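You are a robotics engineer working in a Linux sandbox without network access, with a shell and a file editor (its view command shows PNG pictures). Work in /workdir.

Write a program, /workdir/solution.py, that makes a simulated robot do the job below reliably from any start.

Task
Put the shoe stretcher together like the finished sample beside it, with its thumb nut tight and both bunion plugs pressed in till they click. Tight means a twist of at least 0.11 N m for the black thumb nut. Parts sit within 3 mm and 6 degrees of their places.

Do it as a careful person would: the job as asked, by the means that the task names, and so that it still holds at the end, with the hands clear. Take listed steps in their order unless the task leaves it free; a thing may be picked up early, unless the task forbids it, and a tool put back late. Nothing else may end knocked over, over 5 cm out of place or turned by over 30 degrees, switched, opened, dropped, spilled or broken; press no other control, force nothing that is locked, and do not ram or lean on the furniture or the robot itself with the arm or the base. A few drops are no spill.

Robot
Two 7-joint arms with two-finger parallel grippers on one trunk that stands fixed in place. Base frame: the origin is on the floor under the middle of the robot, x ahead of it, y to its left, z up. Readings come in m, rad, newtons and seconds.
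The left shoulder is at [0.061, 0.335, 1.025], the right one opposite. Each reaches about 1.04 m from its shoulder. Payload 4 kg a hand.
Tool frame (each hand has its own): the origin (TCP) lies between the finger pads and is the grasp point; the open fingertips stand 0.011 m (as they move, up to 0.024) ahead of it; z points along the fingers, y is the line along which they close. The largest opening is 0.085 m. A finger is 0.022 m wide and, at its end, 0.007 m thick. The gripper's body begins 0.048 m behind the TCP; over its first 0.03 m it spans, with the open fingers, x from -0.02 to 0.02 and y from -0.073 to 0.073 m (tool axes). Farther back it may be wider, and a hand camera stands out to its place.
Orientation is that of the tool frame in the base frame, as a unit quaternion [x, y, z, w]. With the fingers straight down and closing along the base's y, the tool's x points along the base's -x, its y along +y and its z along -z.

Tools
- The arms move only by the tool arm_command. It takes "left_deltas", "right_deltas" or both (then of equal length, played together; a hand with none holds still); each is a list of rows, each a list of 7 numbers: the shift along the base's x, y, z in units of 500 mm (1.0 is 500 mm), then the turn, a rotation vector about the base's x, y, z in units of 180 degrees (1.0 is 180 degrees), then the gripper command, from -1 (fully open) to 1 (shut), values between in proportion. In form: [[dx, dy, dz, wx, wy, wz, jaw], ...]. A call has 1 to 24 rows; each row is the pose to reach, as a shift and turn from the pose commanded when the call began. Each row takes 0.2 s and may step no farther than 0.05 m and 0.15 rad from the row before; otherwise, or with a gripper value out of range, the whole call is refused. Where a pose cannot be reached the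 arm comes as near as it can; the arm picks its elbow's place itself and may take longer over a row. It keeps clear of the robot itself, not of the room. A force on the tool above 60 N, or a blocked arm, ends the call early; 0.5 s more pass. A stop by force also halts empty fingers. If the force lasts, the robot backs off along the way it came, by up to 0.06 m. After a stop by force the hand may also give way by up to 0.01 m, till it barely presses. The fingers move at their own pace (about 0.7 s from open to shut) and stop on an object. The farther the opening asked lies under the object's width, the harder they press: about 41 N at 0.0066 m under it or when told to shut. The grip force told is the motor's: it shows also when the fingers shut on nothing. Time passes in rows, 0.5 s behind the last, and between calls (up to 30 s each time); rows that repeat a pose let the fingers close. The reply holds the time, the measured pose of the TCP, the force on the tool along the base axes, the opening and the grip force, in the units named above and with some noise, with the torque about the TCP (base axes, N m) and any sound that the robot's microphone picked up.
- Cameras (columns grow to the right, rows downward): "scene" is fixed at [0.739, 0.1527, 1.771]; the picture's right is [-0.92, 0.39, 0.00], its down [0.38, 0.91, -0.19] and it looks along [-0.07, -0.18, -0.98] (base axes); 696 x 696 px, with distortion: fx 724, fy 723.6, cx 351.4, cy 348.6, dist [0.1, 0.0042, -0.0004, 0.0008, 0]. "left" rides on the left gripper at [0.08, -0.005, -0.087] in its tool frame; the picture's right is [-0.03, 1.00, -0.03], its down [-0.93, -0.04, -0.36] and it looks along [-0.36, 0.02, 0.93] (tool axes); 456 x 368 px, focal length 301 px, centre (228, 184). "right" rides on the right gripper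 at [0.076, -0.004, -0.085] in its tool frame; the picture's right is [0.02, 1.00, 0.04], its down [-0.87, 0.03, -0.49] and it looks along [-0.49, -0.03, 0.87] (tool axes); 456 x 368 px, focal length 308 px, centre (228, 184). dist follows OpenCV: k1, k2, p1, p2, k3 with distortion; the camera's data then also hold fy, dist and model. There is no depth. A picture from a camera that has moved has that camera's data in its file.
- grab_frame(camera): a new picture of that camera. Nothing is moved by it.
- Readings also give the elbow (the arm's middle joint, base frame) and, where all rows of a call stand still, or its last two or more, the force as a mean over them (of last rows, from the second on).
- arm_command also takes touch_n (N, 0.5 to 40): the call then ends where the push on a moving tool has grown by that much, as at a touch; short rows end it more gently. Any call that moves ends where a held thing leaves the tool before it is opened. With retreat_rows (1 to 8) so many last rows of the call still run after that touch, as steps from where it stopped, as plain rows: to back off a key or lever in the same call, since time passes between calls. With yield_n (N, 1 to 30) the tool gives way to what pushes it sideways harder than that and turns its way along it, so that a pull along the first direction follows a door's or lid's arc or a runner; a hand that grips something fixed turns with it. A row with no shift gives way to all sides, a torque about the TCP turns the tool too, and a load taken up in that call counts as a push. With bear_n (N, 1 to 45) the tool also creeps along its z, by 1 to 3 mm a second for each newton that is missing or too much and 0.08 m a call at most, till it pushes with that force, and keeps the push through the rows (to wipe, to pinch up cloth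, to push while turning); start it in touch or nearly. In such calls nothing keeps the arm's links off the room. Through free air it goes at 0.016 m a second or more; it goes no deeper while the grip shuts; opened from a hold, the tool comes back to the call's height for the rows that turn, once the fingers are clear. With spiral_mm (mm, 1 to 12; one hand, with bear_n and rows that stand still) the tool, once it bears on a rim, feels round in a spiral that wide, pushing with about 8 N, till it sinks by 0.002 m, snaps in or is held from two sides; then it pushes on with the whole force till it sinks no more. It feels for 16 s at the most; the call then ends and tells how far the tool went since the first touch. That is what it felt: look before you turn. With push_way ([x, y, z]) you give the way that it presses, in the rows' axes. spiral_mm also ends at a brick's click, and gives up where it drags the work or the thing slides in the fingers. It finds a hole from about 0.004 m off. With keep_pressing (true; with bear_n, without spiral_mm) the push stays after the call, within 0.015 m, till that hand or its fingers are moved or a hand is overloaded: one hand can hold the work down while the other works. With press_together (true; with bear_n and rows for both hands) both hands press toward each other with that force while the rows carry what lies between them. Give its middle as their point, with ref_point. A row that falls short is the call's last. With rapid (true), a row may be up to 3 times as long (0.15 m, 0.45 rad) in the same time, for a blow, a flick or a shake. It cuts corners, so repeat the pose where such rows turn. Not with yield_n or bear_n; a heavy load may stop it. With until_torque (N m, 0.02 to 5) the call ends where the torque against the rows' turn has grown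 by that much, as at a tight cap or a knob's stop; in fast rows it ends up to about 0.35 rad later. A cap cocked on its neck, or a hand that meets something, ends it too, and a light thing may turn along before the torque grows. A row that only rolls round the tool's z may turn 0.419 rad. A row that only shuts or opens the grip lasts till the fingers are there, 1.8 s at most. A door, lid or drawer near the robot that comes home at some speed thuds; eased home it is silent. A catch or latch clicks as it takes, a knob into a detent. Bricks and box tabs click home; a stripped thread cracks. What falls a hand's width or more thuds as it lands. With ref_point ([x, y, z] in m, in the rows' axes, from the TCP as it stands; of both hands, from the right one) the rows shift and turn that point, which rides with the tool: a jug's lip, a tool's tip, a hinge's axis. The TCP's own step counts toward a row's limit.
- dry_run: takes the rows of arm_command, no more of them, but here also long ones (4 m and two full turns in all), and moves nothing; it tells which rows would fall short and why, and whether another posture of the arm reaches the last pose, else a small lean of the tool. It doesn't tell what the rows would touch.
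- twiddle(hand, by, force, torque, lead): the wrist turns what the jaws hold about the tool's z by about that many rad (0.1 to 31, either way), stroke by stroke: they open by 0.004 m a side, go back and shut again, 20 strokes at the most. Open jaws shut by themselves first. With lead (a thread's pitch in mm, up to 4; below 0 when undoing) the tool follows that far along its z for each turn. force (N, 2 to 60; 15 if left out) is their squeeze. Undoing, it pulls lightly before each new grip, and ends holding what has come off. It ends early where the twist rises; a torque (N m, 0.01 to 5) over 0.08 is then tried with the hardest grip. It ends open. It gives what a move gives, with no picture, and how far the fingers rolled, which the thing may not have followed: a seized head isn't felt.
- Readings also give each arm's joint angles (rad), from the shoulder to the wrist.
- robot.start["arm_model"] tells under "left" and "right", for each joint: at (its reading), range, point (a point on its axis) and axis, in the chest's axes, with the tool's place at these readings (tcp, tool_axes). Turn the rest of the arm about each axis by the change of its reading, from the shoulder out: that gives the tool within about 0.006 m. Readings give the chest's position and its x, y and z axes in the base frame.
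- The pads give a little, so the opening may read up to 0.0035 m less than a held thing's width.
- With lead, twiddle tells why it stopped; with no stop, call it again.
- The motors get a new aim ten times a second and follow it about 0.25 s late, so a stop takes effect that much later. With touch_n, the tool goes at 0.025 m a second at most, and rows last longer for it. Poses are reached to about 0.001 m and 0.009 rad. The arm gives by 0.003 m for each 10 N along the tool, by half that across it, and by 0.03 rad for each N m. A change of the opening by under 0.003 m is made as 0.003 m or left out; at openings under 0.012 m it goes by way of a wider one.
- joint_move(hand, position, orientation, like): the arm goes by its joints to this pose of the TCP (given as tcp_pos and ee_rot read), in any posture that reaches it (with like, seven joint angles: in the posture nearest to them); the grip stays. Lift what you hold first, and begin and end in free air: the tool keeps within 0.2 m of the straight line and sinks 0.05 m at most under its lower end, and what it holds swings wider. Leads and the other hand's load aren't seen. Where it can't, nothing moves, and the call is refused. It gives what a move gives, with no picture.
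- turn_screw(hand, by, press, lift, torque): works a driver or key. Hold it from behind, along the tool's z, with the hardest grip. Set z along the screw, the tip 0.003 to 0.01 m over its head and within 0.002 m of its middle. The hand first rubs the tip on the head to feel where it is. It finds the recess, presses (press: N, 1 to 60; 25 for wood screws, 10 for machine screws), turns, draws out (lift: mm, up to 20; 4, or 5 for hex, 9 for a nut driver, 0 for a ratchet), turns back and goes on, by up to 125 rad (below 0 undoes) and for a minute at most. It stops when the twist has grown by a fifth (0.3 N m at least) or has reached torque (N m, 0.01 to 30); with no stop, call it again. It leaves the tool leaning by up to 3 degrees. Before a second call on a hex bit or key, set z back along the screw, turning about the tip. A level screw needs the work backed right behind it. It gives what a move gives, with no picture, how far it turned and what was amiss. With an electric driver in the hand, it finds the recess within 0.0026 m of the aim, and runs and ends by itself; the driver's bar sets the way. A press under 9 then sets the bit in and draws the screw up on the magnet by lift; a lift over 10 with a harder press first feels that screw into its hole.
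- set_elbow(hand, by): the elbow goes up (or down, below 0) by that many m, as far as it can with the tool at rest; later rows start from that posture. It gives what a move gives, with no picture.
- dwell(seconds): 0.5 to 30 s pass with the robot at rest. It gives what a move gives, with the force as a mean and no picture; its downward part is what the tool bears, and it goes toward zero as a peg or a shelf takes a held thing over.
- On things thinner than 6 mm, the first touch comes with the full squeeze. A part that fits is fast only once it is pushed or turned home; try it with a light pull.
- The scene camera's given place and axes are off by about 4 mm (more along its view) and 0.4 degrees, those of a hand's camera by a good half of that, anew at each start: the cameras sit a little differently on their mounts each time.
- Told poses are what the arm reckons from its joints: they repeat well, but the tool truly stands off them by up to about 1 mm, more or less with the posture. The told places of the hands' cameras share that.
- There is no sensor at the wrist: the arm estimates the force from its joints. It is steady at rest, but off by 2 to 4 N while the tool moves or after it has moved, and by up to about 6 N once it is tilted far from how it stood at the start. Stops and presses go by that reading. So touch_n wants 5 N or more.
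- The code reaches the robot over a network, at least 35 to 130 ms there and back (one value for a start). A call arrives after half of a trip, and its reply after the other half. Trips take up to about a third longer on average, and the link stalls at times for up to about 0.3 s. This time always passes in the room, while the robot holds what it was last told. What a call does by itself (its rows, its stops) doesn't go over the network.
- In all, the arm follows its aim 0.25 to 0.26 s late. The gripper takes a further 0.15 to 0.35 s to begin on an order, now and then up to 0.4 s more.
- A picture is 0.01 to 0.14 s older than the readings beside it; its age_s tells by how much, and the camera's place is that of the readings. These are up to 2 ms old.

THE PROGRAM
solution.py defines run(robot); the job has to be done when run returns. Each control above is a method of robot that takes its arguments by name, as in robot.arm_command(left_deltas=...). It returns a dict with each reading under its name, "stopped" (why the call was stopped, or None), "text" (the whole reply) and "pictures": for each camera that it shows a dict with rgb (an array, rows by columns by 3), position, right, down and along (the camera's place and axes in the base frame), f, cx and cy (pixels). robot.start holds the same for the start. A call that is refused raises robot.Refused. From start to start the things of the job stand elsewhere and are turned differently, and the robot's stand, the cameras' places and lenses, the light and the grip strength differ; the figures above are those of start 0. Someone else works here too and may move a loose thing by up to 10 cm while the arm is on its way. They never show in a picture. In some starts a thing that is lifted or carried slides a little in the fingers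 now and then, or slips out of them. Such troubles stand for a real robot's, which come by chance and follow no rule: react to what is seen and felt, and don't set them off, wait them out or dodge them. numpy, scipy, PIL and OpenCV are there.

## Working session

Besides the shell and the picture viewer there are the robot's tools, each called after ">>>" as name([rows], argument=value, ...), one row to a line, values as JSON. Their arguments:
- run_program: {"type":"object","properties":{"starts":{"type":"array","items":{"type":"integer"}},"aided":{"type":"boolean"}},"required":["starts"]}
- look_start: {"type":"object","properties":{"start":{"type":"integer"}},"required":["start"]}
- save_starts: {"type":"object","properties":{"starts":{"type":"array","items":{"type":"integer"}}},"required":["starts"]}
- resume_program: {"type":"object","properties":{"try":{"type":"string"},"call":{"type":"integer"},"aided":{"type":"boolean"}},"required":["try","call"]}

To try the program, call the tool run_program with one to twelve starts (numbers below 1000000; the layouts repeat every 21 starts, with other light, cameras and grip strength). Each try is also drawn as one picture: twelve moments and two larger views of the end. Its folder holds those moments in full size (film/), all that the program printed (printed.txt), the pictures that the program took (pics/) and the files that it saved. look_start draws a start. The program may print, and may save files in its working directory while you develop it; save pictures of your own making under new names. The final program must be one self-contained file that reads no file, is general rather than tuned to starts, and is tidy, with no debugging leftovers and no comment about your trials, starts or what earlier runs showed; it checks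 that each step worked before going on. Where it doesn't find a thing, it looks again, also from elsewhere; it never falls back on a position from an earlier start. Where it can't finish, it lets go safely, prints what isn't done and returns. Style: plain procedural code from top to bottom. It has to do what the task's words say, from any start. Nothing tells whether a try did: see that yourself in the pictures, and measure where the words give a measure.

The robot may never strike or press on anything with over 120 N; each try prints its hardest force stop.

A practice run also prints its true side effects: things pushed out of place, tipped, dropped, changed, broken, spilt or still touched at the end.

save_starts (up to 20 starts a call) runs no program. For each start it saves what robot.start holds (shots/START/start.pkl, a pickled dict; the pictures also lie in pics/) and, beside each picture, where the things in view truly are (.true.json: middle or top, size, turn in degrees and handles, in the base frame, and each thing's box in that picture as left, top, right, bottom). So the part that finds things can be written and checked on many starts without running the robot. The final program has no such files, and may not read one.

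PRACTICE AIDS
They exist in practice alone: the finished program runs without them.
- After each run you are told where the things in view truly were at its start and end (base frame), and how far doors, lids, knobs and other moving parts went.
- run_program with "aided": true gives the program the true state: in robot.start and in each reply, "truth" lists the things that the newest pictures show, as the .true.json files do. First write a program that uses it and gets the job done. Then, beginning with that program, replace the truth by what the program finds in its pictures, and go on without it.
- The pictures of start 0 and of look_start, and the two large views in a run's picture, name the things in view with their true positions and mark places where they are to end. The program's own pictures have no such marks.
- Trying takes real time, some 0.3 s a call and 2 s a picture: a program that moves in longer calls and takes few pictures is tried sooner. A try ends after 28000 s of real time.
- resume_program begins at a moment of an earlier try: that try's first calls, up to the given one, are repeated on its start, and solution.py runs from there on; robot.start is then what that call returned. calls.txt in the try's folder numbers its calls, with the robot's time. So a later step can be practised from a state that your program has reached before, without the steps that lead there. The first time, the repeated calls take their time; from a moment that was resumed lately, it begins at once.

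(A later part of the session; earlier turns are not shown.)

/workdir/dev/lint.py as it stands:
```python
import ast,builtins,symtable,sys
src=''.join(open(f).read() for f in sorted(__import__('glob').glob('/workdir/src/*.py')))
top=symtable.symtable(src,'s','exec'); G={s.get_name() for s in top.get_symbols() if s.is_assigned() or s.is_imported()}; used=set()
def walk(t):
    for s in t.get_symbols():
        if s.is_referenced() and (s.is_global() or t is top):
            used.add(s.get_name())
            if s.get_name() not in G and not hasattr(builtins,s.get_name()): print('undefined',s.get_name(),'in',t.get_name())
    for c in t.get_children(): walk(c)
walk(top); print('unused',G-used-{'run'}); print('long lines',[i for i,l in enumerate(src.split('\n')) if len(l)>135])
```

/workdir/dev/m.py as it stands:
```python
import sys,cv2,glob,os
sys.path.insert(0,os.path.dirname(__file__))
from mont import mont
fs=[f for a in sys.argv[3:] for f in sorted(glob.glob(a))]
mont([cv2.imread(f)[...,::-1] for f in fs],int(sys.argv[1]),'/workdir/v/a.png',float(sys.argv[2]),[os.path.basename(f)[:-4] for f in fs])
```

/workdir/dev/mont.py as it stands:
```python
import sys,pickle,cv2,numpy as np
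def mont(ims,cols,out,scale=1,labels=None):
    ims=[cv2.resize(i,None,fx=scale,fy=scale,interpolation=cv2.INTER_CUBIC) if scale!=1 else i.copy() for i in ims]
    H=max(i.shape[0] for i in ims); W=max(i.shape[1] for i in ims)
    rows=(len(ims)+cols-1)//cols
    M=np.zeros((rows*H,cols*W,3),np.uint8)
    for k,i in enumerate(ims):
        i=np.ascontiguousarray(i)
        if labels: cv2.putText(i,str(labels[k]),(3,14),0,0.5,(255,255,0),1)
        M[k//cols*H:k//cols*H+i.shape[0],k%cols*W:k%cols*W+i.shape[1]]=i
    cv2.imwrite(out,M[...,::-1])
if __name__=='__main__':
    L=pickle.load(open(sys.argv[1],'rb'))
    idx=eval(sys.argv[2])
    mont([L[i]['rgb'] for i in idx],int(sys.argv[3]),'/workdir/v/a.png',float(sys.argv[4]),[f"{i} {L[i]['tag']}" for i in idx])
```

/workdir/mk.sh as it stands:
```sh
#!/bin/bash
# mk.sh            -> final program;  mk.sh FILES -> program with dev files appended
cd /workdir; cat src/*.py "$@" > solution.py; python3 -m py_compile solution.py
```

```bash
cd /workdir; for d in runs/062_*; do echo $d $(grep -c "has clicked home" $d/dev.txt) $(grep -o "twist of [0-9.]*" $d/dev.txt) $(grep -c "askew" $d/dev.txt) $(grep -B1 "has clicked home" $d/dev.txt | grep -o "off_seat -> \[[^]]*\]" | cut -c13-); done; grep -B8 -A8 "FOLLOW" runs/062_start790015/dev.txt | cut -c1-260
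```

```text
runs/062_start790009 2 twist of 0.23 0 [0. 0.1 0.7] [0.1 0.3 1.1]
runs/062_start790010 2 twist of 0.43 0 [-0.1 0. -0.4] [ 0.3 0. -0.3]
runs/062_start790011 2 twist of 0.28 0 [-0. -0.1 0. ] [ 0.3 -0. 0.1]
runs/062_start790012 2 twist of 0.27 0 [0.2 0.1 0.7] [0.3 0.3 0.2]
runs/062_start790013 2 twist of 0.38 0 [-0.3 -0.1 0.2] [0.2 0.1 0.2]
runs/062_start790014 2 twist of 0.34 0 [ 0.3 0.3 -1.1] [-0.5 0.1 0.2]
runs/062_start790015 2 twist of 0.23 0 [ 0.1 0. -0.5] [0. 0. 0.3]
runs/062_start790016 2 twist of 0.33 0 [-0.6 -0. 0.2] [-0.3 0.3 0.1]
runs/062_start790017 2 twist of 0.35 0 [ 0.1 -0.1 0.1] [ 0.3 -0.2 0.4]
runs/062_start790018 2 twist of 0.30 0 [ 0. 0. -0.1] [-0.1 -0.1 0.1]
runs/062_start790019 2 twist of 0.40 0 [-0.5 -0.1 0.6] [0. 0.3 1.1]
runs/062_start790020 2 twist of 0.33 0 [ 0.1 0.1 -0.3] [-0.4 0.1 1.2]
 take -> None share 0.95 moved [-0.4 -1.   0. ] r[ 0.  -0.  -0.3] o021
 put_on(left, G<[-12.2   9.7  29.4] r[173.2  -0.   48.9] c0.8 o54>, [54.  14.   2.7] r[-0.  0. -0.]) #127 t=204.7 real=275
  check_hold(left) -> None share 0.98 moved [-0.6  0.2 -0.1] r[-0.3  0.5  0.2] o022
 put_on -> RAISED
fit_part -> RAISED
long toe block: the long toe block has slipped out of the left hand
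clear_hands() #134 t=214.6 real=290
   #135 arm_command left [765.5   0.4 787.6] r[125.  -95.1  35.3] F[-0.1  0.2  0.6] M[-0.08 -0.36 -0.05] q[ 0.03   1.339 -0.85   0.724  0.408  0.939  0.93 ] ['stopped in row 1 (left hand): the held thing left the tool; the commanded pose is now the measured on
  FOLLOW left at [765.5   0.4 787.6] r[125.  -95.1  35.3] [0.69 0.91 1.03] goal [765.6   0.4 842.4] r[125.  -95.1  35.3] [0.69 1.   1.  ] [ 0.03   1.339 -0.85   0.724  0.408  0.939  0.93 ]
   #137 joint_move left [380.1 450.2 980.3] r[   0.2 -180.    -0. ] F[ 0.6 -0.7  1.5] M[ 0.1  -0.06 -0.19] q[-1.323  0.824 -1.735  1.885  0.813  1.475  2.552] []
fit_part(long toe block) #137 t=223.0 real=296
 note_missing() -> . +long toe block [760. -14.]
 inspect(spindle) #138 t=223.0 real=297
  measure(spindle) -> ([705.4  27.4 732.3] r[  0.   -0.  -74.7], 0.6687, 1) share 0.67 moved [-0.1  0.3 -0.4] r[ 0. -0. -0.] o023
  measure(spindle) -> ([705.4  27.4 732.3] r[  0.   -0.  -74.7], 0.6687, 1) share 0.67 moved [-0. -0. -0.] r[ 0. -0.  0.] o024
  measure(spindle) -> ([705.4  27.4 732.2] r[  0.   -0.  -74.7], 0.678, 1) share 0.68 moved [0.  0.  2.5] r[ 0. -0.  0.] o025
 inspect -> .
--
  check_hold(right) -> None share 0.84 moved [-0.1 -0.1  0.2] r[-0.  0.  0.] o137
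  sight_spindle(first plug) -> None share 0.93 moved [-0.2 -0.1  0. ] r[ 0.  -0.   0.1] o138
   miss [ 0.2  0.  12.1]
  lower 12N -> True left [-0.1  0.8 15.2] dF [0.9 1.3 0. ] #806
  check_hold(right) -> None share 0.72 moved [-0.  -0.   0.2] r[ 0. -0. -0.] o139
  sight_spindle(first plug) -> None share 0.77 moved [-0.9  0.4  0. ] r[ 0. -0.  0.] o140
   miss [ 0.1 -0.2  3.5]
 off_seat(first plug) #810 t=1421.5 real=1600
  FOLLOW right at [ 707.3 -166.4  833.3] r[-168.    29.7   -9.1] [ 0.63  1.04 -0.89] goal [ 707.7 -154.2  833.8] r[-102.   121.5   23.3] [ 0.63  0.97 -1.97] [ 0.698  1.347  1.576  1.134  1.59  -1.609 -3.056]
 off_seat -> RAISED
fit_part -> RAISED
first plug: the right arm fell short
clear_hands() #820 t=1441.4 real=1613
   #824 joint_move right [ 380.1 -450.2  980. ] r[  -0.  -179.9   -0.4] F[-0.1  1.2 -0.3] M[-0.11  0.11  0.27] q[-1.325  0.82  -1.73   1.883  0.808  1.471  2.56 ] []
fit_part(first plug) #824 t=1465.6 real=1627
 off_seat(first plug) #824 t=1465.6 real=1627
  sight_spindle(first plug) -> None share 0.53 moved [3.3 2.4 0.6] r[-0.  -0.  -0.5] o141
```

```bash
cd /workdir && ./mk.sh && python3 dev/lint.py && cp solution.py /tmp/fallback.py && wc solution.py && grep -nE "open\(|pickle|imwrite|truth|DEV|trial|start [0-9]|TODO|debug" solution.py; grep -n "#" solution.py | grep -v "# -----" | cut -c1-170; md5sum solution.py
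```

```text
unused set()
long lines []
  2122  13946 102715 solution.py
16:DOWN = np.diag([-1.0, 1.0, -1.0, 1.0])      # fingers straight down, camera toward the robot
20:TIGHT = 0.11    # N m
22:STATE = {}      # the robot, its last readings, the cameras' mounts, the parts' size and what is built
23:SHAPE = {}      # name -> the convex pieces and hole rims of that thing, in its own frame
24:PLACE = {}      # name -> the pose of that thing in the base frame, as last seen
25:HELD = {}       # hand -> the name of the part in it and that part's pose in the tool frame
86:# A part stands on z = 0 and its x points toward the stretcher's toe.
87:# A plug's origin lies under its head, and its z runs from the stem to the dome.
91:TOES = {'long toe block': (1, 139.2), 'short toe block': (-1, 129.8)}   # side of the spindle, length
98:        PLUGS[0]: (57.5, 22.05, 30.2), PLUGS[1]: (57.5, -22.05, 30.2)}     # from the foot of the stud
100:# How high over its seat a part meets its pins, stud or hole, under what height it is on them, and where it is let go.
460:# The ranges of a material's tint, less the tint of the board.
462:GLARING_WOOD = (0.10, -0.50, 0.50), (0.40, 0.00, 1.50)          # a camera pales wood that is too bright for it
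464:MIRRORING_BRASS = (0.08, -2.00, -1.40), (0.45, -0.70, 0.00)     # upright brass shows the green of the board
802:RELIEF_CORNER, RELIEF_CELLS = np.array([0.3, -0.75]), (1500, 800)     # a cell is a millimetre wide
810:    # Other things may stand behind the board, and at those ends of the table that have not been seen bare.
900:    # The tool's pitch from the dome, and how far the head's middle is from the pad's middle line and from its tip (mm).
1012:    # The opening to spare, its cost, and after how many setbacks it is given up.
1269:ROUGH_HEIGHT = 0.73     # a table's height, as a first guess for the board's
1271:# How well a thing has to show from afar and from close by. Bright steel and the black nut show few of their edges.
1649:# Where a part is tried, one place after the other, in mm from where its seat is seen.
8fe61691d2bca7ca7f651c3a3f3088bc  solution.py
```

>>> run_program(starts=[800001,800002,800003,800004,800005,800006,800007,800008,800009,800010,800011,800012])

```text
start 800001: the program ran to its end; ended at 1430 s after 808 calls; force stops 0; side effects: none; picture: runs/063_start800001/film.png
truly, at the start (base frame, m): stretcher spindle middle [0.75, -0.1, 0.754], turned -73.0 degrees; long toe block middle [0.788, -0.344, 0.742], turned 75.0 degrees; short toe block middle [0.696, -0.31, 0.742], turned -96.0 degrees; brass bridge plate middle [0.625, 0.088, 0.727], turned -170.0 degrees; heel block middle [0.548, 0.046, 0.736], turned 164.0 degrees; black thumb nut middle [0.621, 0.025, 0.729], turned -2.0 degrees; white bunion plug middle [0.588, -0.058, 0.73], turned 44.0 degrees; white bunion plug middle [0.604, -0.113, 0.73], turned 19.0 degrees; stretcher work board middle [0.74, -0.052, 0.722], turned -90.0 degrees
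truly, at the end (base frame, m): stretcher spindle middle [0.695, -0.052, 0.754], turned -92.0 degrees; long toe block middle [0.714, -0.162, 0.746], turned -92.0 degrees; short toe block middle [0.667, -0.155, 0.746], turned -92.0 degrees; brass bridge plate middle [0.692, -0.112, 0.769], turned 88.0 degrees; heel block middle [0.697, 0.009, 0.747], turned -93.0 degrees; black thumb nut middle [0.693, -0.112, 0.78], turned -112.0 degrees; white bunion plug middle [0.669, -0.166, 0.756], turned -37.0 degrees; white bunion plug middle [0.711, -0.169, 0.756], turned -73.0 degrees
truly, parts that move: white left trainer tongue turns from 0 (shut) to 150 (open) degrees: 143.5 at the start, 143.5 to 143.5 on the way, 143.5 at the end
The long toe block is in its place.
The short toe block is in its place.
The heel block is in its place.
The bridge plate is in its place.
The thumb nut is in its place.
The thumb nut stands a twist of 0.31 N m.
The first plug has clicked home.
The second plug has clicked home.
The heel block is in its place.
The shoe stretcher is put together.

start 800002: the program ran to its end; ended at 1470 s after 779 calls; force stops 0; side effects: none; picture: runs/063_start800002/film.png
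truly, at the start (base frame, m): stretcher spindle middle [0.697, -0.071, 0.754], turned -100.0 degrees; long toe block middle [0.596, -0.347, 0.742], turned 91.0 degrees; short toe block middle [0.707, -0.338, 0.742], turned -107.0 degrees; brass bridge plate middle [0.587, 0.072, 0.727], turned 173.0 degrees; heel block middle [0.595, 0.165, 0.747], turned 100.0 degrees; black thumb nut middle [0.536, 0.042, 0.729], turned -32.0 degrees; white bunion plug middle [0.571, -0.075, 0.73], turned -60.0 degrees; white bunion plug middle [0.496, -0.199, 0.719], turned 106.0 degrees; stretcher work board middle [0.686, -0.066, 0.722], turned -95.0 degrees; finished sample stretcher middle [0.82, 0.113, 0.755], turned -95.0 degrees
truly, at the end (base frame, m): stretcher spindle middle [0.699, -0.067, 0.754], turned -99.0 degrees; long toe block middle [0.704, -0.181, 0.746], turned -100.0 degrees; short toe block middle [0.657, -0.168, 0.746], turned -99.0 degrees; brass bridge plate middle [0.689, -0.127, 0.77], turned 80.0 degrees; heel block middle [0.709, -0.007, 0.747], turned -99.0 degrees; black thumb nut middle [0.689, -0.128, 0.781], turned 57.0 degrees; white bunion plug middle [0.701, -0.187, 0.757], turned -172.0 degrees; white bunion plug middle [0.658, -0.18, 0.756], turned -156.0 degrees
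truly, parts that move: white left trainer tongue turns from 0 (shut) to 150 (open) degrees: 146.7 at the start, 146.7 to 146.7 on the way, 146.7 at the end
The long toe block is in its place.
short toe block: the short toe block has been moved
The short toe block is in its place.
The heel block is in its place.
The bridge plate is in its place.
The thumb nut is in its place.
The thumb nut stands a twist of 0.34 N m.
The first plug has clicked home.
second plug: the right arm fell short
The second plug has clicked home.
The heel block is in its place.
The shoe stretcher is put together.

start 800003: the program ran to its end; ended at 1698 s after 908 calls; force stops 0; side effects: none; picture: runs/063_start800003/film.png
truly, at the start (base frame, m): stretcher spindle middle [0.686, 0.087, 0.768], turned -69.0 degrees; long toe block middle [0.637, -0.16, 0.756], turned 33.0 degrees; short toe block middle [0.755, -0.165, 0.756], turned -166.0 degrees; brass bridge plate middle [0.551, 0.247, 0.74], turned -21.0 degrees; heel block middle [0.68, 0.433, 0.761], turned -138.0 degrees; black thumb nut middle [0.532, 0.172, 0.743], turned -61.0 degrees; white bunion plug middle [0.548, 0.029, 0.744], turned -36.0 degrees; white bunion plug middle [0.534, -0.036, 0.744], turned 12.0 degrees; stretcher work board middle [0.686, 0.127, 0.735], turned -88.0 degrees; finished sample stretcher middle [0.801, 0.326, 0.769], turned -88.0 degrees
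truly, at the end (base frame, m): stretcher spindle middle [0.634, 0.001, 0.768], turned -98.0 degrees; long toe block middle [0.643, -0.115, 0.76], turned -98.0 degrees; short toe block middle [0.595, -0.104, 0.76], turned -98.0 degrees; brass bridge plate middle [0.626, -0.062, 0.785], turned 82.0 degrees; heel block middle [0.642, 0.062, 0.761], turned -97.0 degrees; black thumb nut middle [0.626, -0.061, 0.796], turned 87.0 degrees; white bunion plug middle [0.64, -0.121, 0.771], turned -132.0 degrees; white bunion plug middle [0.595, -0.116, 0.771], turned -139.0 degrees
truly, parts that move: white left trainer tongue turns from 0 (shut) to 150 (open) degrees: 133.8 at the start, 133.8 to 133.8 on the way, 133.8 at the end
long toe block: the long toe block has slipped out of the left hand
The long toe block is in its place.
The short toe block is in its place.
The heel block is in its place.
bridge plate: the bridge plate has slipped out of the left hand
The bridge plate is in its place.
The thumb nut is in its place.
The thumb nut stands a twist of 0.37 N m.
The first plug has clicked home.
The second plug has clicked home.
The heel block is in its place.
The shoe stretcher is put together.

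start 800004: the program ran to its end; ended at 1511 s after 789 calls; force stops 0; side effects: none; picture: runs/063_start800004/film.png
truly, at the start (base frame, m): stretcher spindle middle [0.731, -0.046, 0.761], turned -97.0 degrees; long toe block middle [0.752, -0.35, 0.748], turned 42.0 degrees; short toe block middle [0.624, -0.3, 0.748], turned -69.0 degrees; brass bridge plate middle [0.62, 0.111, 0.732], turned 12.0 degrees; heel block middle [0.688, 0.219, 0.753], turned -180.0 degrees; black thumb nut middle [0.635, -0.073, 0.734], turned -48.0 degrees; white bunion plug middle [0.532, -0.074, 0.724], turned 78.0 degrees; white bunion plug middle [0.546, -0.183, 0.735], turned 41.0 degrees; stretcher work board middle [0.721, -0.043, 0.727], turned -93.0 degrees; finished sample stretcher middle [0.856, 0.148, 0.762], turned -93.0 degrees
truly, at the end (base frame, m): stretcher spindle middle [0.732, -0.044, 0.761], turned -96.0 degrees; long toe block middle [0.744, -0.162, 0.752], turned -97.0 degrees; short toe block middle [0.694, -0.152, 0.752], turned -96.0 degrees; brass bridge plate middle [0.725, -0.107, 0.777], turned -97.0 degrees; heel block middle [0.738, 0.018, 0.753], turned -96.0 degrees; black thumb nut middle [0.725, -0.108, 0.788], turned -5.0 degrees; white bunion plug middle [0.695, -0.164, 0.763], turned 72.0 degrees; white bunion plug middle [0.74, -0.169, 0.763], turned -149.0 degrees
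truly, parts that move: white left trainer tongue turns from 0 (shut) to 150 (open) degrees: 110.9 at the start, 110.9 to 110.9 on the way, 110.9 at the end
The long toe block is in its place.
The short toe block is in its place.
The heel block is in its place.
The bridge plate is in its place.
The thumb nut is in its place.
The thumb nut stands a twist of 0.24 N m.
The first plug has clicked home.
second plug: the second plug has been moved
The second plug has clicked home.
The heel block is in its place.
The shoe stretcher is put together.

start 800005: the program ran to its end; ended at 1560 s after 848 calls; force stops 0; side effects: none; picture: runs/063_start800005/film.png
truly, at the start (base frame, m): stretcher spindle middle [0.699, 0.021, 0.754], turned -85.0 degrees; long toe block middle [0.654, -0.255, 0.742], turned -165.0 degrees; short toe block middle [0.777, -0.234, 0.742], turned -63.0 degrees; brass bridge plate middle [0.563, 0.169, 0.727], turned 177.0 degrees; heel block middle [0.525, 0.111, 0.747], turned 122.0 degrees; black thumb nut middle [0.542, -0.032, 0.729], turned 46.0 degrees; white bunion plug middle [0.609, -0.02, 0.73], turned 35.0 degrees; white bunion plug middle [0.508, -0.071, 0.719], turned 17.0 degrees; stretcher work board middle [0.687, 0.022, 0.722], turned -86.0 degrees; finished sample stretcher middle [0.795, 0.221, 0.756], turned -86.0 degrees
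truly, at the end (base frame, m): stretcher spindle middle [0.673, -0.087, 0.754], turned -95.0 degrees; long toe block middle [0.688, -0.201, 0.746], turned -95.0 degrees; short toe block middle [0.64, -0.192, 0.746], turned -95.0 degrees; brass bridge plate middle [0.668, -0.149, 0.77], turned 85.0 degrees; heel block middle [0.677, -0.027, 0.747], turned -95.0 degrees; black thumb nut middle [0.668, -0.149, 0.781], turned -158.0 degrees; white bunion plug middle [0.685, -0.207, 0.757], turned -36.0 degrees; white bunion plug middle [0.642, -0.204, 0.757], turned 142.0 degrees
truly, parts that move: white left trainer tongue turns from 0 (shut) to 150 (open) degrees: 130.7 at the start, 130.7 to 130.7 on the way, 130.7 at the end
The long toe block is in its place.
The short toe block is in its place.
heel block: the heel block has slipped out of the left hand
The heel block is in its place.
The bridge plate is in its place.
The thumb nut is in its place.
The thumb nut stands a twist of 0.26 N m.
The first plug has clicked home.
The second plug has clicked home.
The heel block is in its place.
The shoe stretcher is put together.

start 800006: the program ran to its end; ended at 1428 s after 763 calls; force stops 0; side effects: none; picture: runs/063_start800006/film.png
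truly, at the start (base frame, m): stretcher spindle middle [0.713, -0.031, 0.769], turned -78.0 degrees; long toe block middle [0.742, -0.344, 0.757], turned -155.0 degrees; short toe block middle [0.608, -0.314, 0.757], turned 105.0 degrees; brass bridge plate middle [0.604, 0.126, 0.74], turned -161.0 degrees; heel block middle [0.719, 0.191, 0.762], turned 166.0 degrees; black thumb nut middle [0.541, -0.009, 0.743], turned 149.0 degrees; white bunion plug middle [0.617, -0.066, 0.744], turned 135.0 degrees; white bunion plug middle [0.533, -0.216, 0.744], turned -28.0 degrees
truly, at the end (base frame, m): stretcher spindle middle [0.676, -0.09, 0.769], turned -89.0 degrees; long toe block middle [0.704, -0.206, 0.761], turned -89.0 degrees; short toe block middle [0.654, -0.203, 0.761], turned -88.0 degrees; brass bridge plate middle [0.677, -0.155, 0.786], turned 91.0 degrees; heel block middle [0.674, -0.027, 0.762], turned -89.0 degrees; black thumb nut middle [0.677, -0.155, 0.797], turned -75.0 degrees; white bunion plug middle [0.656, -0.214, 0.772], turned -170.0 degrees; white bunion plug middle [0.701, -0.213, 0.772], turned -159.0 degrees
truly, parts that move: white left trainer tongue turns from 0 (shut) to 150 (open) degrees: 132.3 at the start, 132.3 to 132.3 on the way, 132.3 at the end
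The long toe block is in its place.
The short toe block is in its place.
The heel block is in its place.
The bridge plate is in its place.
The thumb nut is in its place.
The thumb nut stands a twist of 0.25 N m.
The first plug has clicked home.
The second plug has clicked home.
The heel block is in its place.
The shoe stretcher is put together.

start 800007: the program ran to its end; ended at 1334 s after 726 calls; force stops 0; side effects: none; picture: runs/063_start800007/film.png
truly, at the start (base frame, m): stretcher spindle middle [0.668, -0.046, 0.76], turned -93.0 degrees; long toe block middle [0.581, -0.292, 0.748], turned -104.0 degrees; short toe block middle [0.696, -0.297, 0.748], turned 85.0 degrees; brass bridge plate middle [0.537, 0.145, 0.732], turned -30.0 degrees; heel block middle [0.629, 0.269, 0.752], turned -27.0 degrees; black thumb nut middle [0.593, 0.016, 0.734], turned -89.0 degrees; white bunion plug middle [0.473, -0.055, 0.724], turned 55.0 degrees; white bunion plug middle [0.488, -0.17, 0.735], turned -168.0 degrees; stretcher work board middle [0.66, -0.003, 0.727], turned -94.0 degrees; finished sample stretcher middle [0.792, 0.181, 0.761], turned -94.0 degrees
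truly, at the end (base frame, m): stretcher spindle middle [0.67, -0.045, 0.76], turned -92.0 degrees; long toe block middle [0.69, -0.158, 0.751], turned -92.0 degrees; short toe block middle [0.641, -0.151, 0.751], turned -92.0 degrees; brass bridge plate middle [0.667, -0.107, 0.776], turned -93.0 degrees; heel block middle [0.672, 0.016, 0.752], turned -93.0 degrees; black thumb nut middle [0.667, -0.107, 0.787], turned 81.0 degrees; white bunion plug middle [0.643, -0.163, 0.762], turned -179.0 degrees; white bunion plug middle [0.687, -0.164, 0.762], turned 175.0 degrees
truly, parts that move: white left trainer tongue turns from 0 (shut) to 150 (open) degrees: 136.9 at the start, 136.9 to 136.9 on the way, 136.9 at the end
The long toe block is in its place.
The short toe block is in its place.
The heel block is in its place.
The bridge plate is in its place.
The thumb nut is in its place.
The thumb nut stands a twist of 0.28 N m.
The first plug has clicked home.
The second plug has clicked home.
The heel block is in its place.
The shoe stretcher is put together.

start 800008: the program ran to its end; ended at 1789 s after 979 calls; force stops 0; side effects: none; picture: runs/063_start800008/film.png
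truly, at the start (base frame, m): stretcher spindle middle [0.684, 0.067, 0.764], turned -98.0 degrees; long toe block middle [0.652, -0.172, 0.752], turned 91.0 degrees; short toe block middle [0.751, -0.179, 0.752], turned 45.0 degrees; brass bridge plate middle [0.57, 0.198, 0.737], turned 179.0 degrees; heel block middle [0.586, 0.401, 0.757], turned 94.0 degrees; black thumb nut middle [0.529, 0.113, 0.739], turned -75.0 degrees; white bunion plug middle [0.6, 0.044, 0.74], turned -79.0 degrees; white bunion plug middle [0.552, -0.019, 0.74], turned 139.0 degrees; stretcher work board middle [0.693, 0.083, 0.732], turned -86.0 degrees; finished sample stretcher middle [0.798, 0.28, 0.765], turned -86.0 degrees
truly, at the end (base frame, m): stretcher spindle middle [0.685, 0.064, 0.764], turned -97.0 degrees; long toe block middle [0.695, -0.048, 0.756], turned -97.0 degrees; short toe block middle [0.648, -0.038, 0.756], turned -97.0 degrees; brass bridge plate middle [0.678, 0.004, 0.78], turned -97.0 degrees; heel block middle [0.692, 0.124, 0.757], turned -97.0 degrees; black thumb nut middle [0.678, 0.004, 0.791], turned 179.0 degrees; white bunion plug middle [0.649, -0.049, 0.766], turned 147.0 degrees; white bunion plug middle [0.692, -0.054, 0.767], turned -41.0 degrees
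truly, parts that move: white left trainer tongue turns from 0 (shut) to 150 (open) degrees: 108.6 at the start, 108.6 to 108.6 on the way, 108.6 at the end
long toe block: the long toe block has slid in the fingers
long toe block: the long toe block has slipped out of the right hand
The long toe block is in its place.
The short toe block is in its place.
heel block: the heel block has slipped out of the left hand
The heel block is in its place.
The bridge plate is in its place.
The thumb nut is in its place.
The thumb nut stands a twist of 0.23 N m.
The first plug has clicked home.
The second plug has clicked home.
The heel block is in its place.
The shoe stretcher is put together.

start 800009: the program ran to its end; ended at 1339 s after 708 calls; force stops 0; side effects: none; picture: runs/063_start800009/film.png
truly, at the start (base frame, m): stretcher spindle middle [0.678, 0.003, 0.756], turned -92.0 degrees; long toe block middle [0.76, -0.278, 0.744], turned -53.0 degrees; short toe block middle [0.648, -0.242, 0.744], turned 134.0 degrees; brass bridge plate middle [0.552, 0.156, 0.728], turned 168.0 degrees; heel block middle [0.594, 0.046, 0.749], turned -16.0 degrees; black thumb nut middle [0.518, -0.001, 0.73], turned 4.0 degrees; white bunion plug middle [0.547, -0.076, 0.731], turned 90.0 degrees; white bunion plug middle [0.552, -0.113, 0.731], turned -96.0 degrees; stretcher work board middle [0.684, 0.021, 0.723], turned -86.0 degrees; finished sample stretcher middle [0.79, 0.223, 0.757], turned -86.0 degrees; green brush pot middle [0.732, 0.51, 0.756], turned 64.0 degrees
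truly, at the end (base frame, m): stretcher spindle middle [0.678, 0.003, 0.756], turned -92.0 degrees; long toe block middle [0.699, -0.111, 0.748], turned -92.0 degrees; short toe block middle [0.65, -0.105, 0.748], turned -92.0 degrees; brass bridge plate middle [0.676, -0.06, 0.772], turned 88.0 degrees; heel block middle [0.68, 0.064, 0.749], turned -91.0 degrees; black thumb nut middle [0.676, -0.06, 0.783], turned 138.0 degrees; white bunion plug middle [0.652, -0.117, 0.758], turned -147.0 degrees; white bunion plug middle [0.696, -0.118, 0.758], turned -158.0 degrees
truly, parts that move: white left trainer tongue turns from 0 (shut) to 150 (open) degrees: 108.6 at the start, 108.6 to 108.6 on the way, 108.6 at the end
The long toe block is in its place.
The short toe block is in its place.
The heel block is in its place.
The bridge plate is in its place.
The thumb nut is in its place.
The thumb nut stands a twist of 0.23 N m.
The first plug has clicked home.
The second plug has clicked home.
The heel block is in its place.
The shoe stretcher is put together.

start 800010: the program ran to its end; ended at 1309 s after 719 calls; force stops 0; side effects: none; picture: runs/063_start800010/film.png
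truly, at the start (base frame, m): stretcher spindle middle [0.672, 0.044, 0.772], turned -96.0 degrees; long toe block middle [0.684, -0.265, 0.761], turned 148.0 degrees; short toe block middle [0.569, -0.243, 0.761], turned 45.0 degrees; brass bridge plate middle [0.586, 0.136, 0.745], turned -36.0 degrees; heel block middle [0.672, 0.295, 0.765], turned 164.0 degrees; black thumb nut middle [0.516, 0.027, 0.748], turned 94.0 degrees; white bunion plug middle [0.522, -0.132, 0.749], turned 72.0 degrees; white bunion plug middle [0.635, -0.162, 0.749], turned -73.0 degrees; stretcher work board middle [0.67, 0.014, 0.74], turned -94.0 degrees; finished sample stretcher middle [0.801, 0.195, 0.774], turned -94.0 degrees
truly, at the end (base frame, m): stretcher spindle middle [0.671, 0.044, 0.772], turned -97.0 degrees; long toe block middle [0.681, -0.069, 0.765], turned -97.0 degrees; short toe block middle [0.635, -0.059, 0.765], turned -97.0 degrees; brass bridge plate middle [0.664, -0.016, 0.788], turned -97.0 degrees; heel block middle [0.677, 0.104, 0.765], turned -97.0 degrees; black thumb nut middle [0.664, -0.017, 0.799], turned -117.0 degrees; white bunion plug middle [0.635, -0.07, 0.775], turned -139.0 degrees; white bunion plug middle [0.678, -0.075, 0.775], turned -154.0 degrees
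truly, parts that move: white left trainer tongue turns from 0 (shut) to 150 (open) degrees: 130.6 at the start, 130.6 to 130.6 on the way, 130.6 at the end
The long toe block is in its place.
The short toe block is in its place.
The heel block is in its place.
The bridge plate is in its place.
The thumb nut is in its place.
The thumb nut stands a twist of 0.26 N m.
The first plug has clicked home.
The second plug has clicked home.
The heel block is in its place.
The shoe stretcher is put together.

start 800011: the program ran to its end; ended at 1478 s after 814 calls; force stops 0; side effects: none; picture: runs/063_start800011/film.png
truly, at the start (base frame, m): stretcher spindle middle [0.689, 0.086, 0.762], turned -75.0 degrees; long toe block middle [0.651, -0.169, 0.751], turned -13.0 degrees; short toe block middle [0.772, -0.161, 0.751], turned 71.0 degrees; brass bridge plate middle [0.558, 0.209, 0.735], turned -155.0 degrees; heel block middle [0.619, 0.294, 0.755], turned 11.0 degrees; black thumb nut middle [0.515, 0.165, 0.738], turned -144.0 degrees; white bunion plug middle [0.499, 0.064, 0.727], turned 30.0 degrees; white bunion plug middle [0.611, -0.033, 0.739], turned -145.0 degrees; stretcher work board middle [0.673, 0.113, 0.73], turned -84.0 degrees; finished sample stretcher middle [0.771, 0.311, 0.763], turned -84.0 degrees
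truly, at the end (base frame, m): stretcher spindle middle [0.678, -0.056, 0.762], turned -95.0 degrees; long toe block middle [0.692, -0.168, 0.754], turned -95.0 degrees; short toe block middle [0.646, -0.159, 0.754], turned -95.0 degrees; brass bridge plate middle [0.673, -0.116, 0.778], turned 85.0 degrees; heel block middle [0.682, 0.003, 0.755], turned -94.0 degrees; black thumb nut middle [0.673, -0.116, 0.789], turned -102.0 degrees; white bunion plug middle [0.647, -0.171, 0.766], turned -107.0 degrees; white bunion plug middle [0.69, -0.174, 0.764], turned -164.0 degrees
truly, parts that move: white left trainer tongue turns from 0 (shut) to 150 (open) degrees: 143.5 at the start, 143.5 to 143.5 on the way, 143.5 at the end
The long toe block is in its place.
The short toe block is in its place.
The heel block is in its place.
The bridge plate is in its place.
The thumb nut is in its place.
The thumb nut stands a twist of 0.31 N m.
The first plug has clicked home.
The second plug has clicked home.
The heel block is in its place.
The shoe stretcher is put together.

start 800012: the program ran to its end; ended at 1532 s after 827 calls; force stops 0; side effects: none; picture: runs/063_start800012/film.png
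truly, at the start (base frame, m): stretcher spindle middle [0.685, -0.043, 0.756], turned -106.0 degrees; long toe block middle [0.593, -0.273, 0.744], turned 124.0 degrees; short toe block middle [0.732, -0.291, 0.744], turned -88.0 degrees; brass bridge plate middle [0.56, 0.11, 0.728], turned -24.0 degrees; heel block middle [0.64, 0.237, 0.749], turned -20.0 degrees; black thumb nut middle [0.492, 0.112, 0.719], turned -175.0 degrees; white bunion plug middle [0.576, -0.031, 0.732], turned 66.0 degrees; white bunion plug middle [0.511, -0.175, 0.732], turned -157.0 degrees; stretcher work board middle [0.672, -0.022, 0.723], turned -94.0 degrees
truly, at the end (base frame, m): stretcher spindle middle [0.662, -0.103, 0.756], turned -93.0 degrees; long toe block middle [0.681, -0.217, 0.748], turned -93.0 degrees; short toe block middle [0.632, -0.211, 0.748], turned -93.0 degrees; brass bridge plate middle [0.659, -0.165, 0.773], turned -93.0 degrees; heel block middle [0.664, -0.04, 0.749], turned -93.0 degrees; black thumb nut middle [0.659, -0.165, 0.784], turned 161.0 degrees; white bunion plug middle [0.634, -0.222, 0.759], turned 122.0 degrees; white bunion plug middle [0.679, -0.224, 0.759], turned 128.0 degrees
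truly, parts that move: white left trainer tongue turns from 0 (shut) to 150 (open) degrees: 101.8 at the start, 101.8 to 101.8 on the way, 101.8 at the end
The long toe block is in its place.
The short toe block is in its place.
The heel block is in its place.
The bridge plate is in its place.
The thumb nut is in its place.
The thumb nut stands a twist of 0.23 N m.
first plug: the first plug has slipped out of the right hand
The first plug has clicked home.
second plug: the robot refused joint_move: it found no way there; nothing moved
The second plug has clicked home.
The heel block is in its place.
The shoe stretcher is put together.
```

```bash
cd /workdir; F=""; for d in runs/063_*; do n=$(ls $d/pics/*.png | grep -v scene | sed 's/.*\///' | sort -n | tail -4 | head -1); cp $d/pics/$n /tmp/e_${d##*start}.png; F="$F /tmp/e_${d##*start}.png"; done; python3 dev/m.py 4 0.85 $F; grep -n "joint_move" runs/063_start800012/calls.txt | tail -5
```

```text
534:534 1043.2 s joint_move
753:753 1390.7 s joint_move
```

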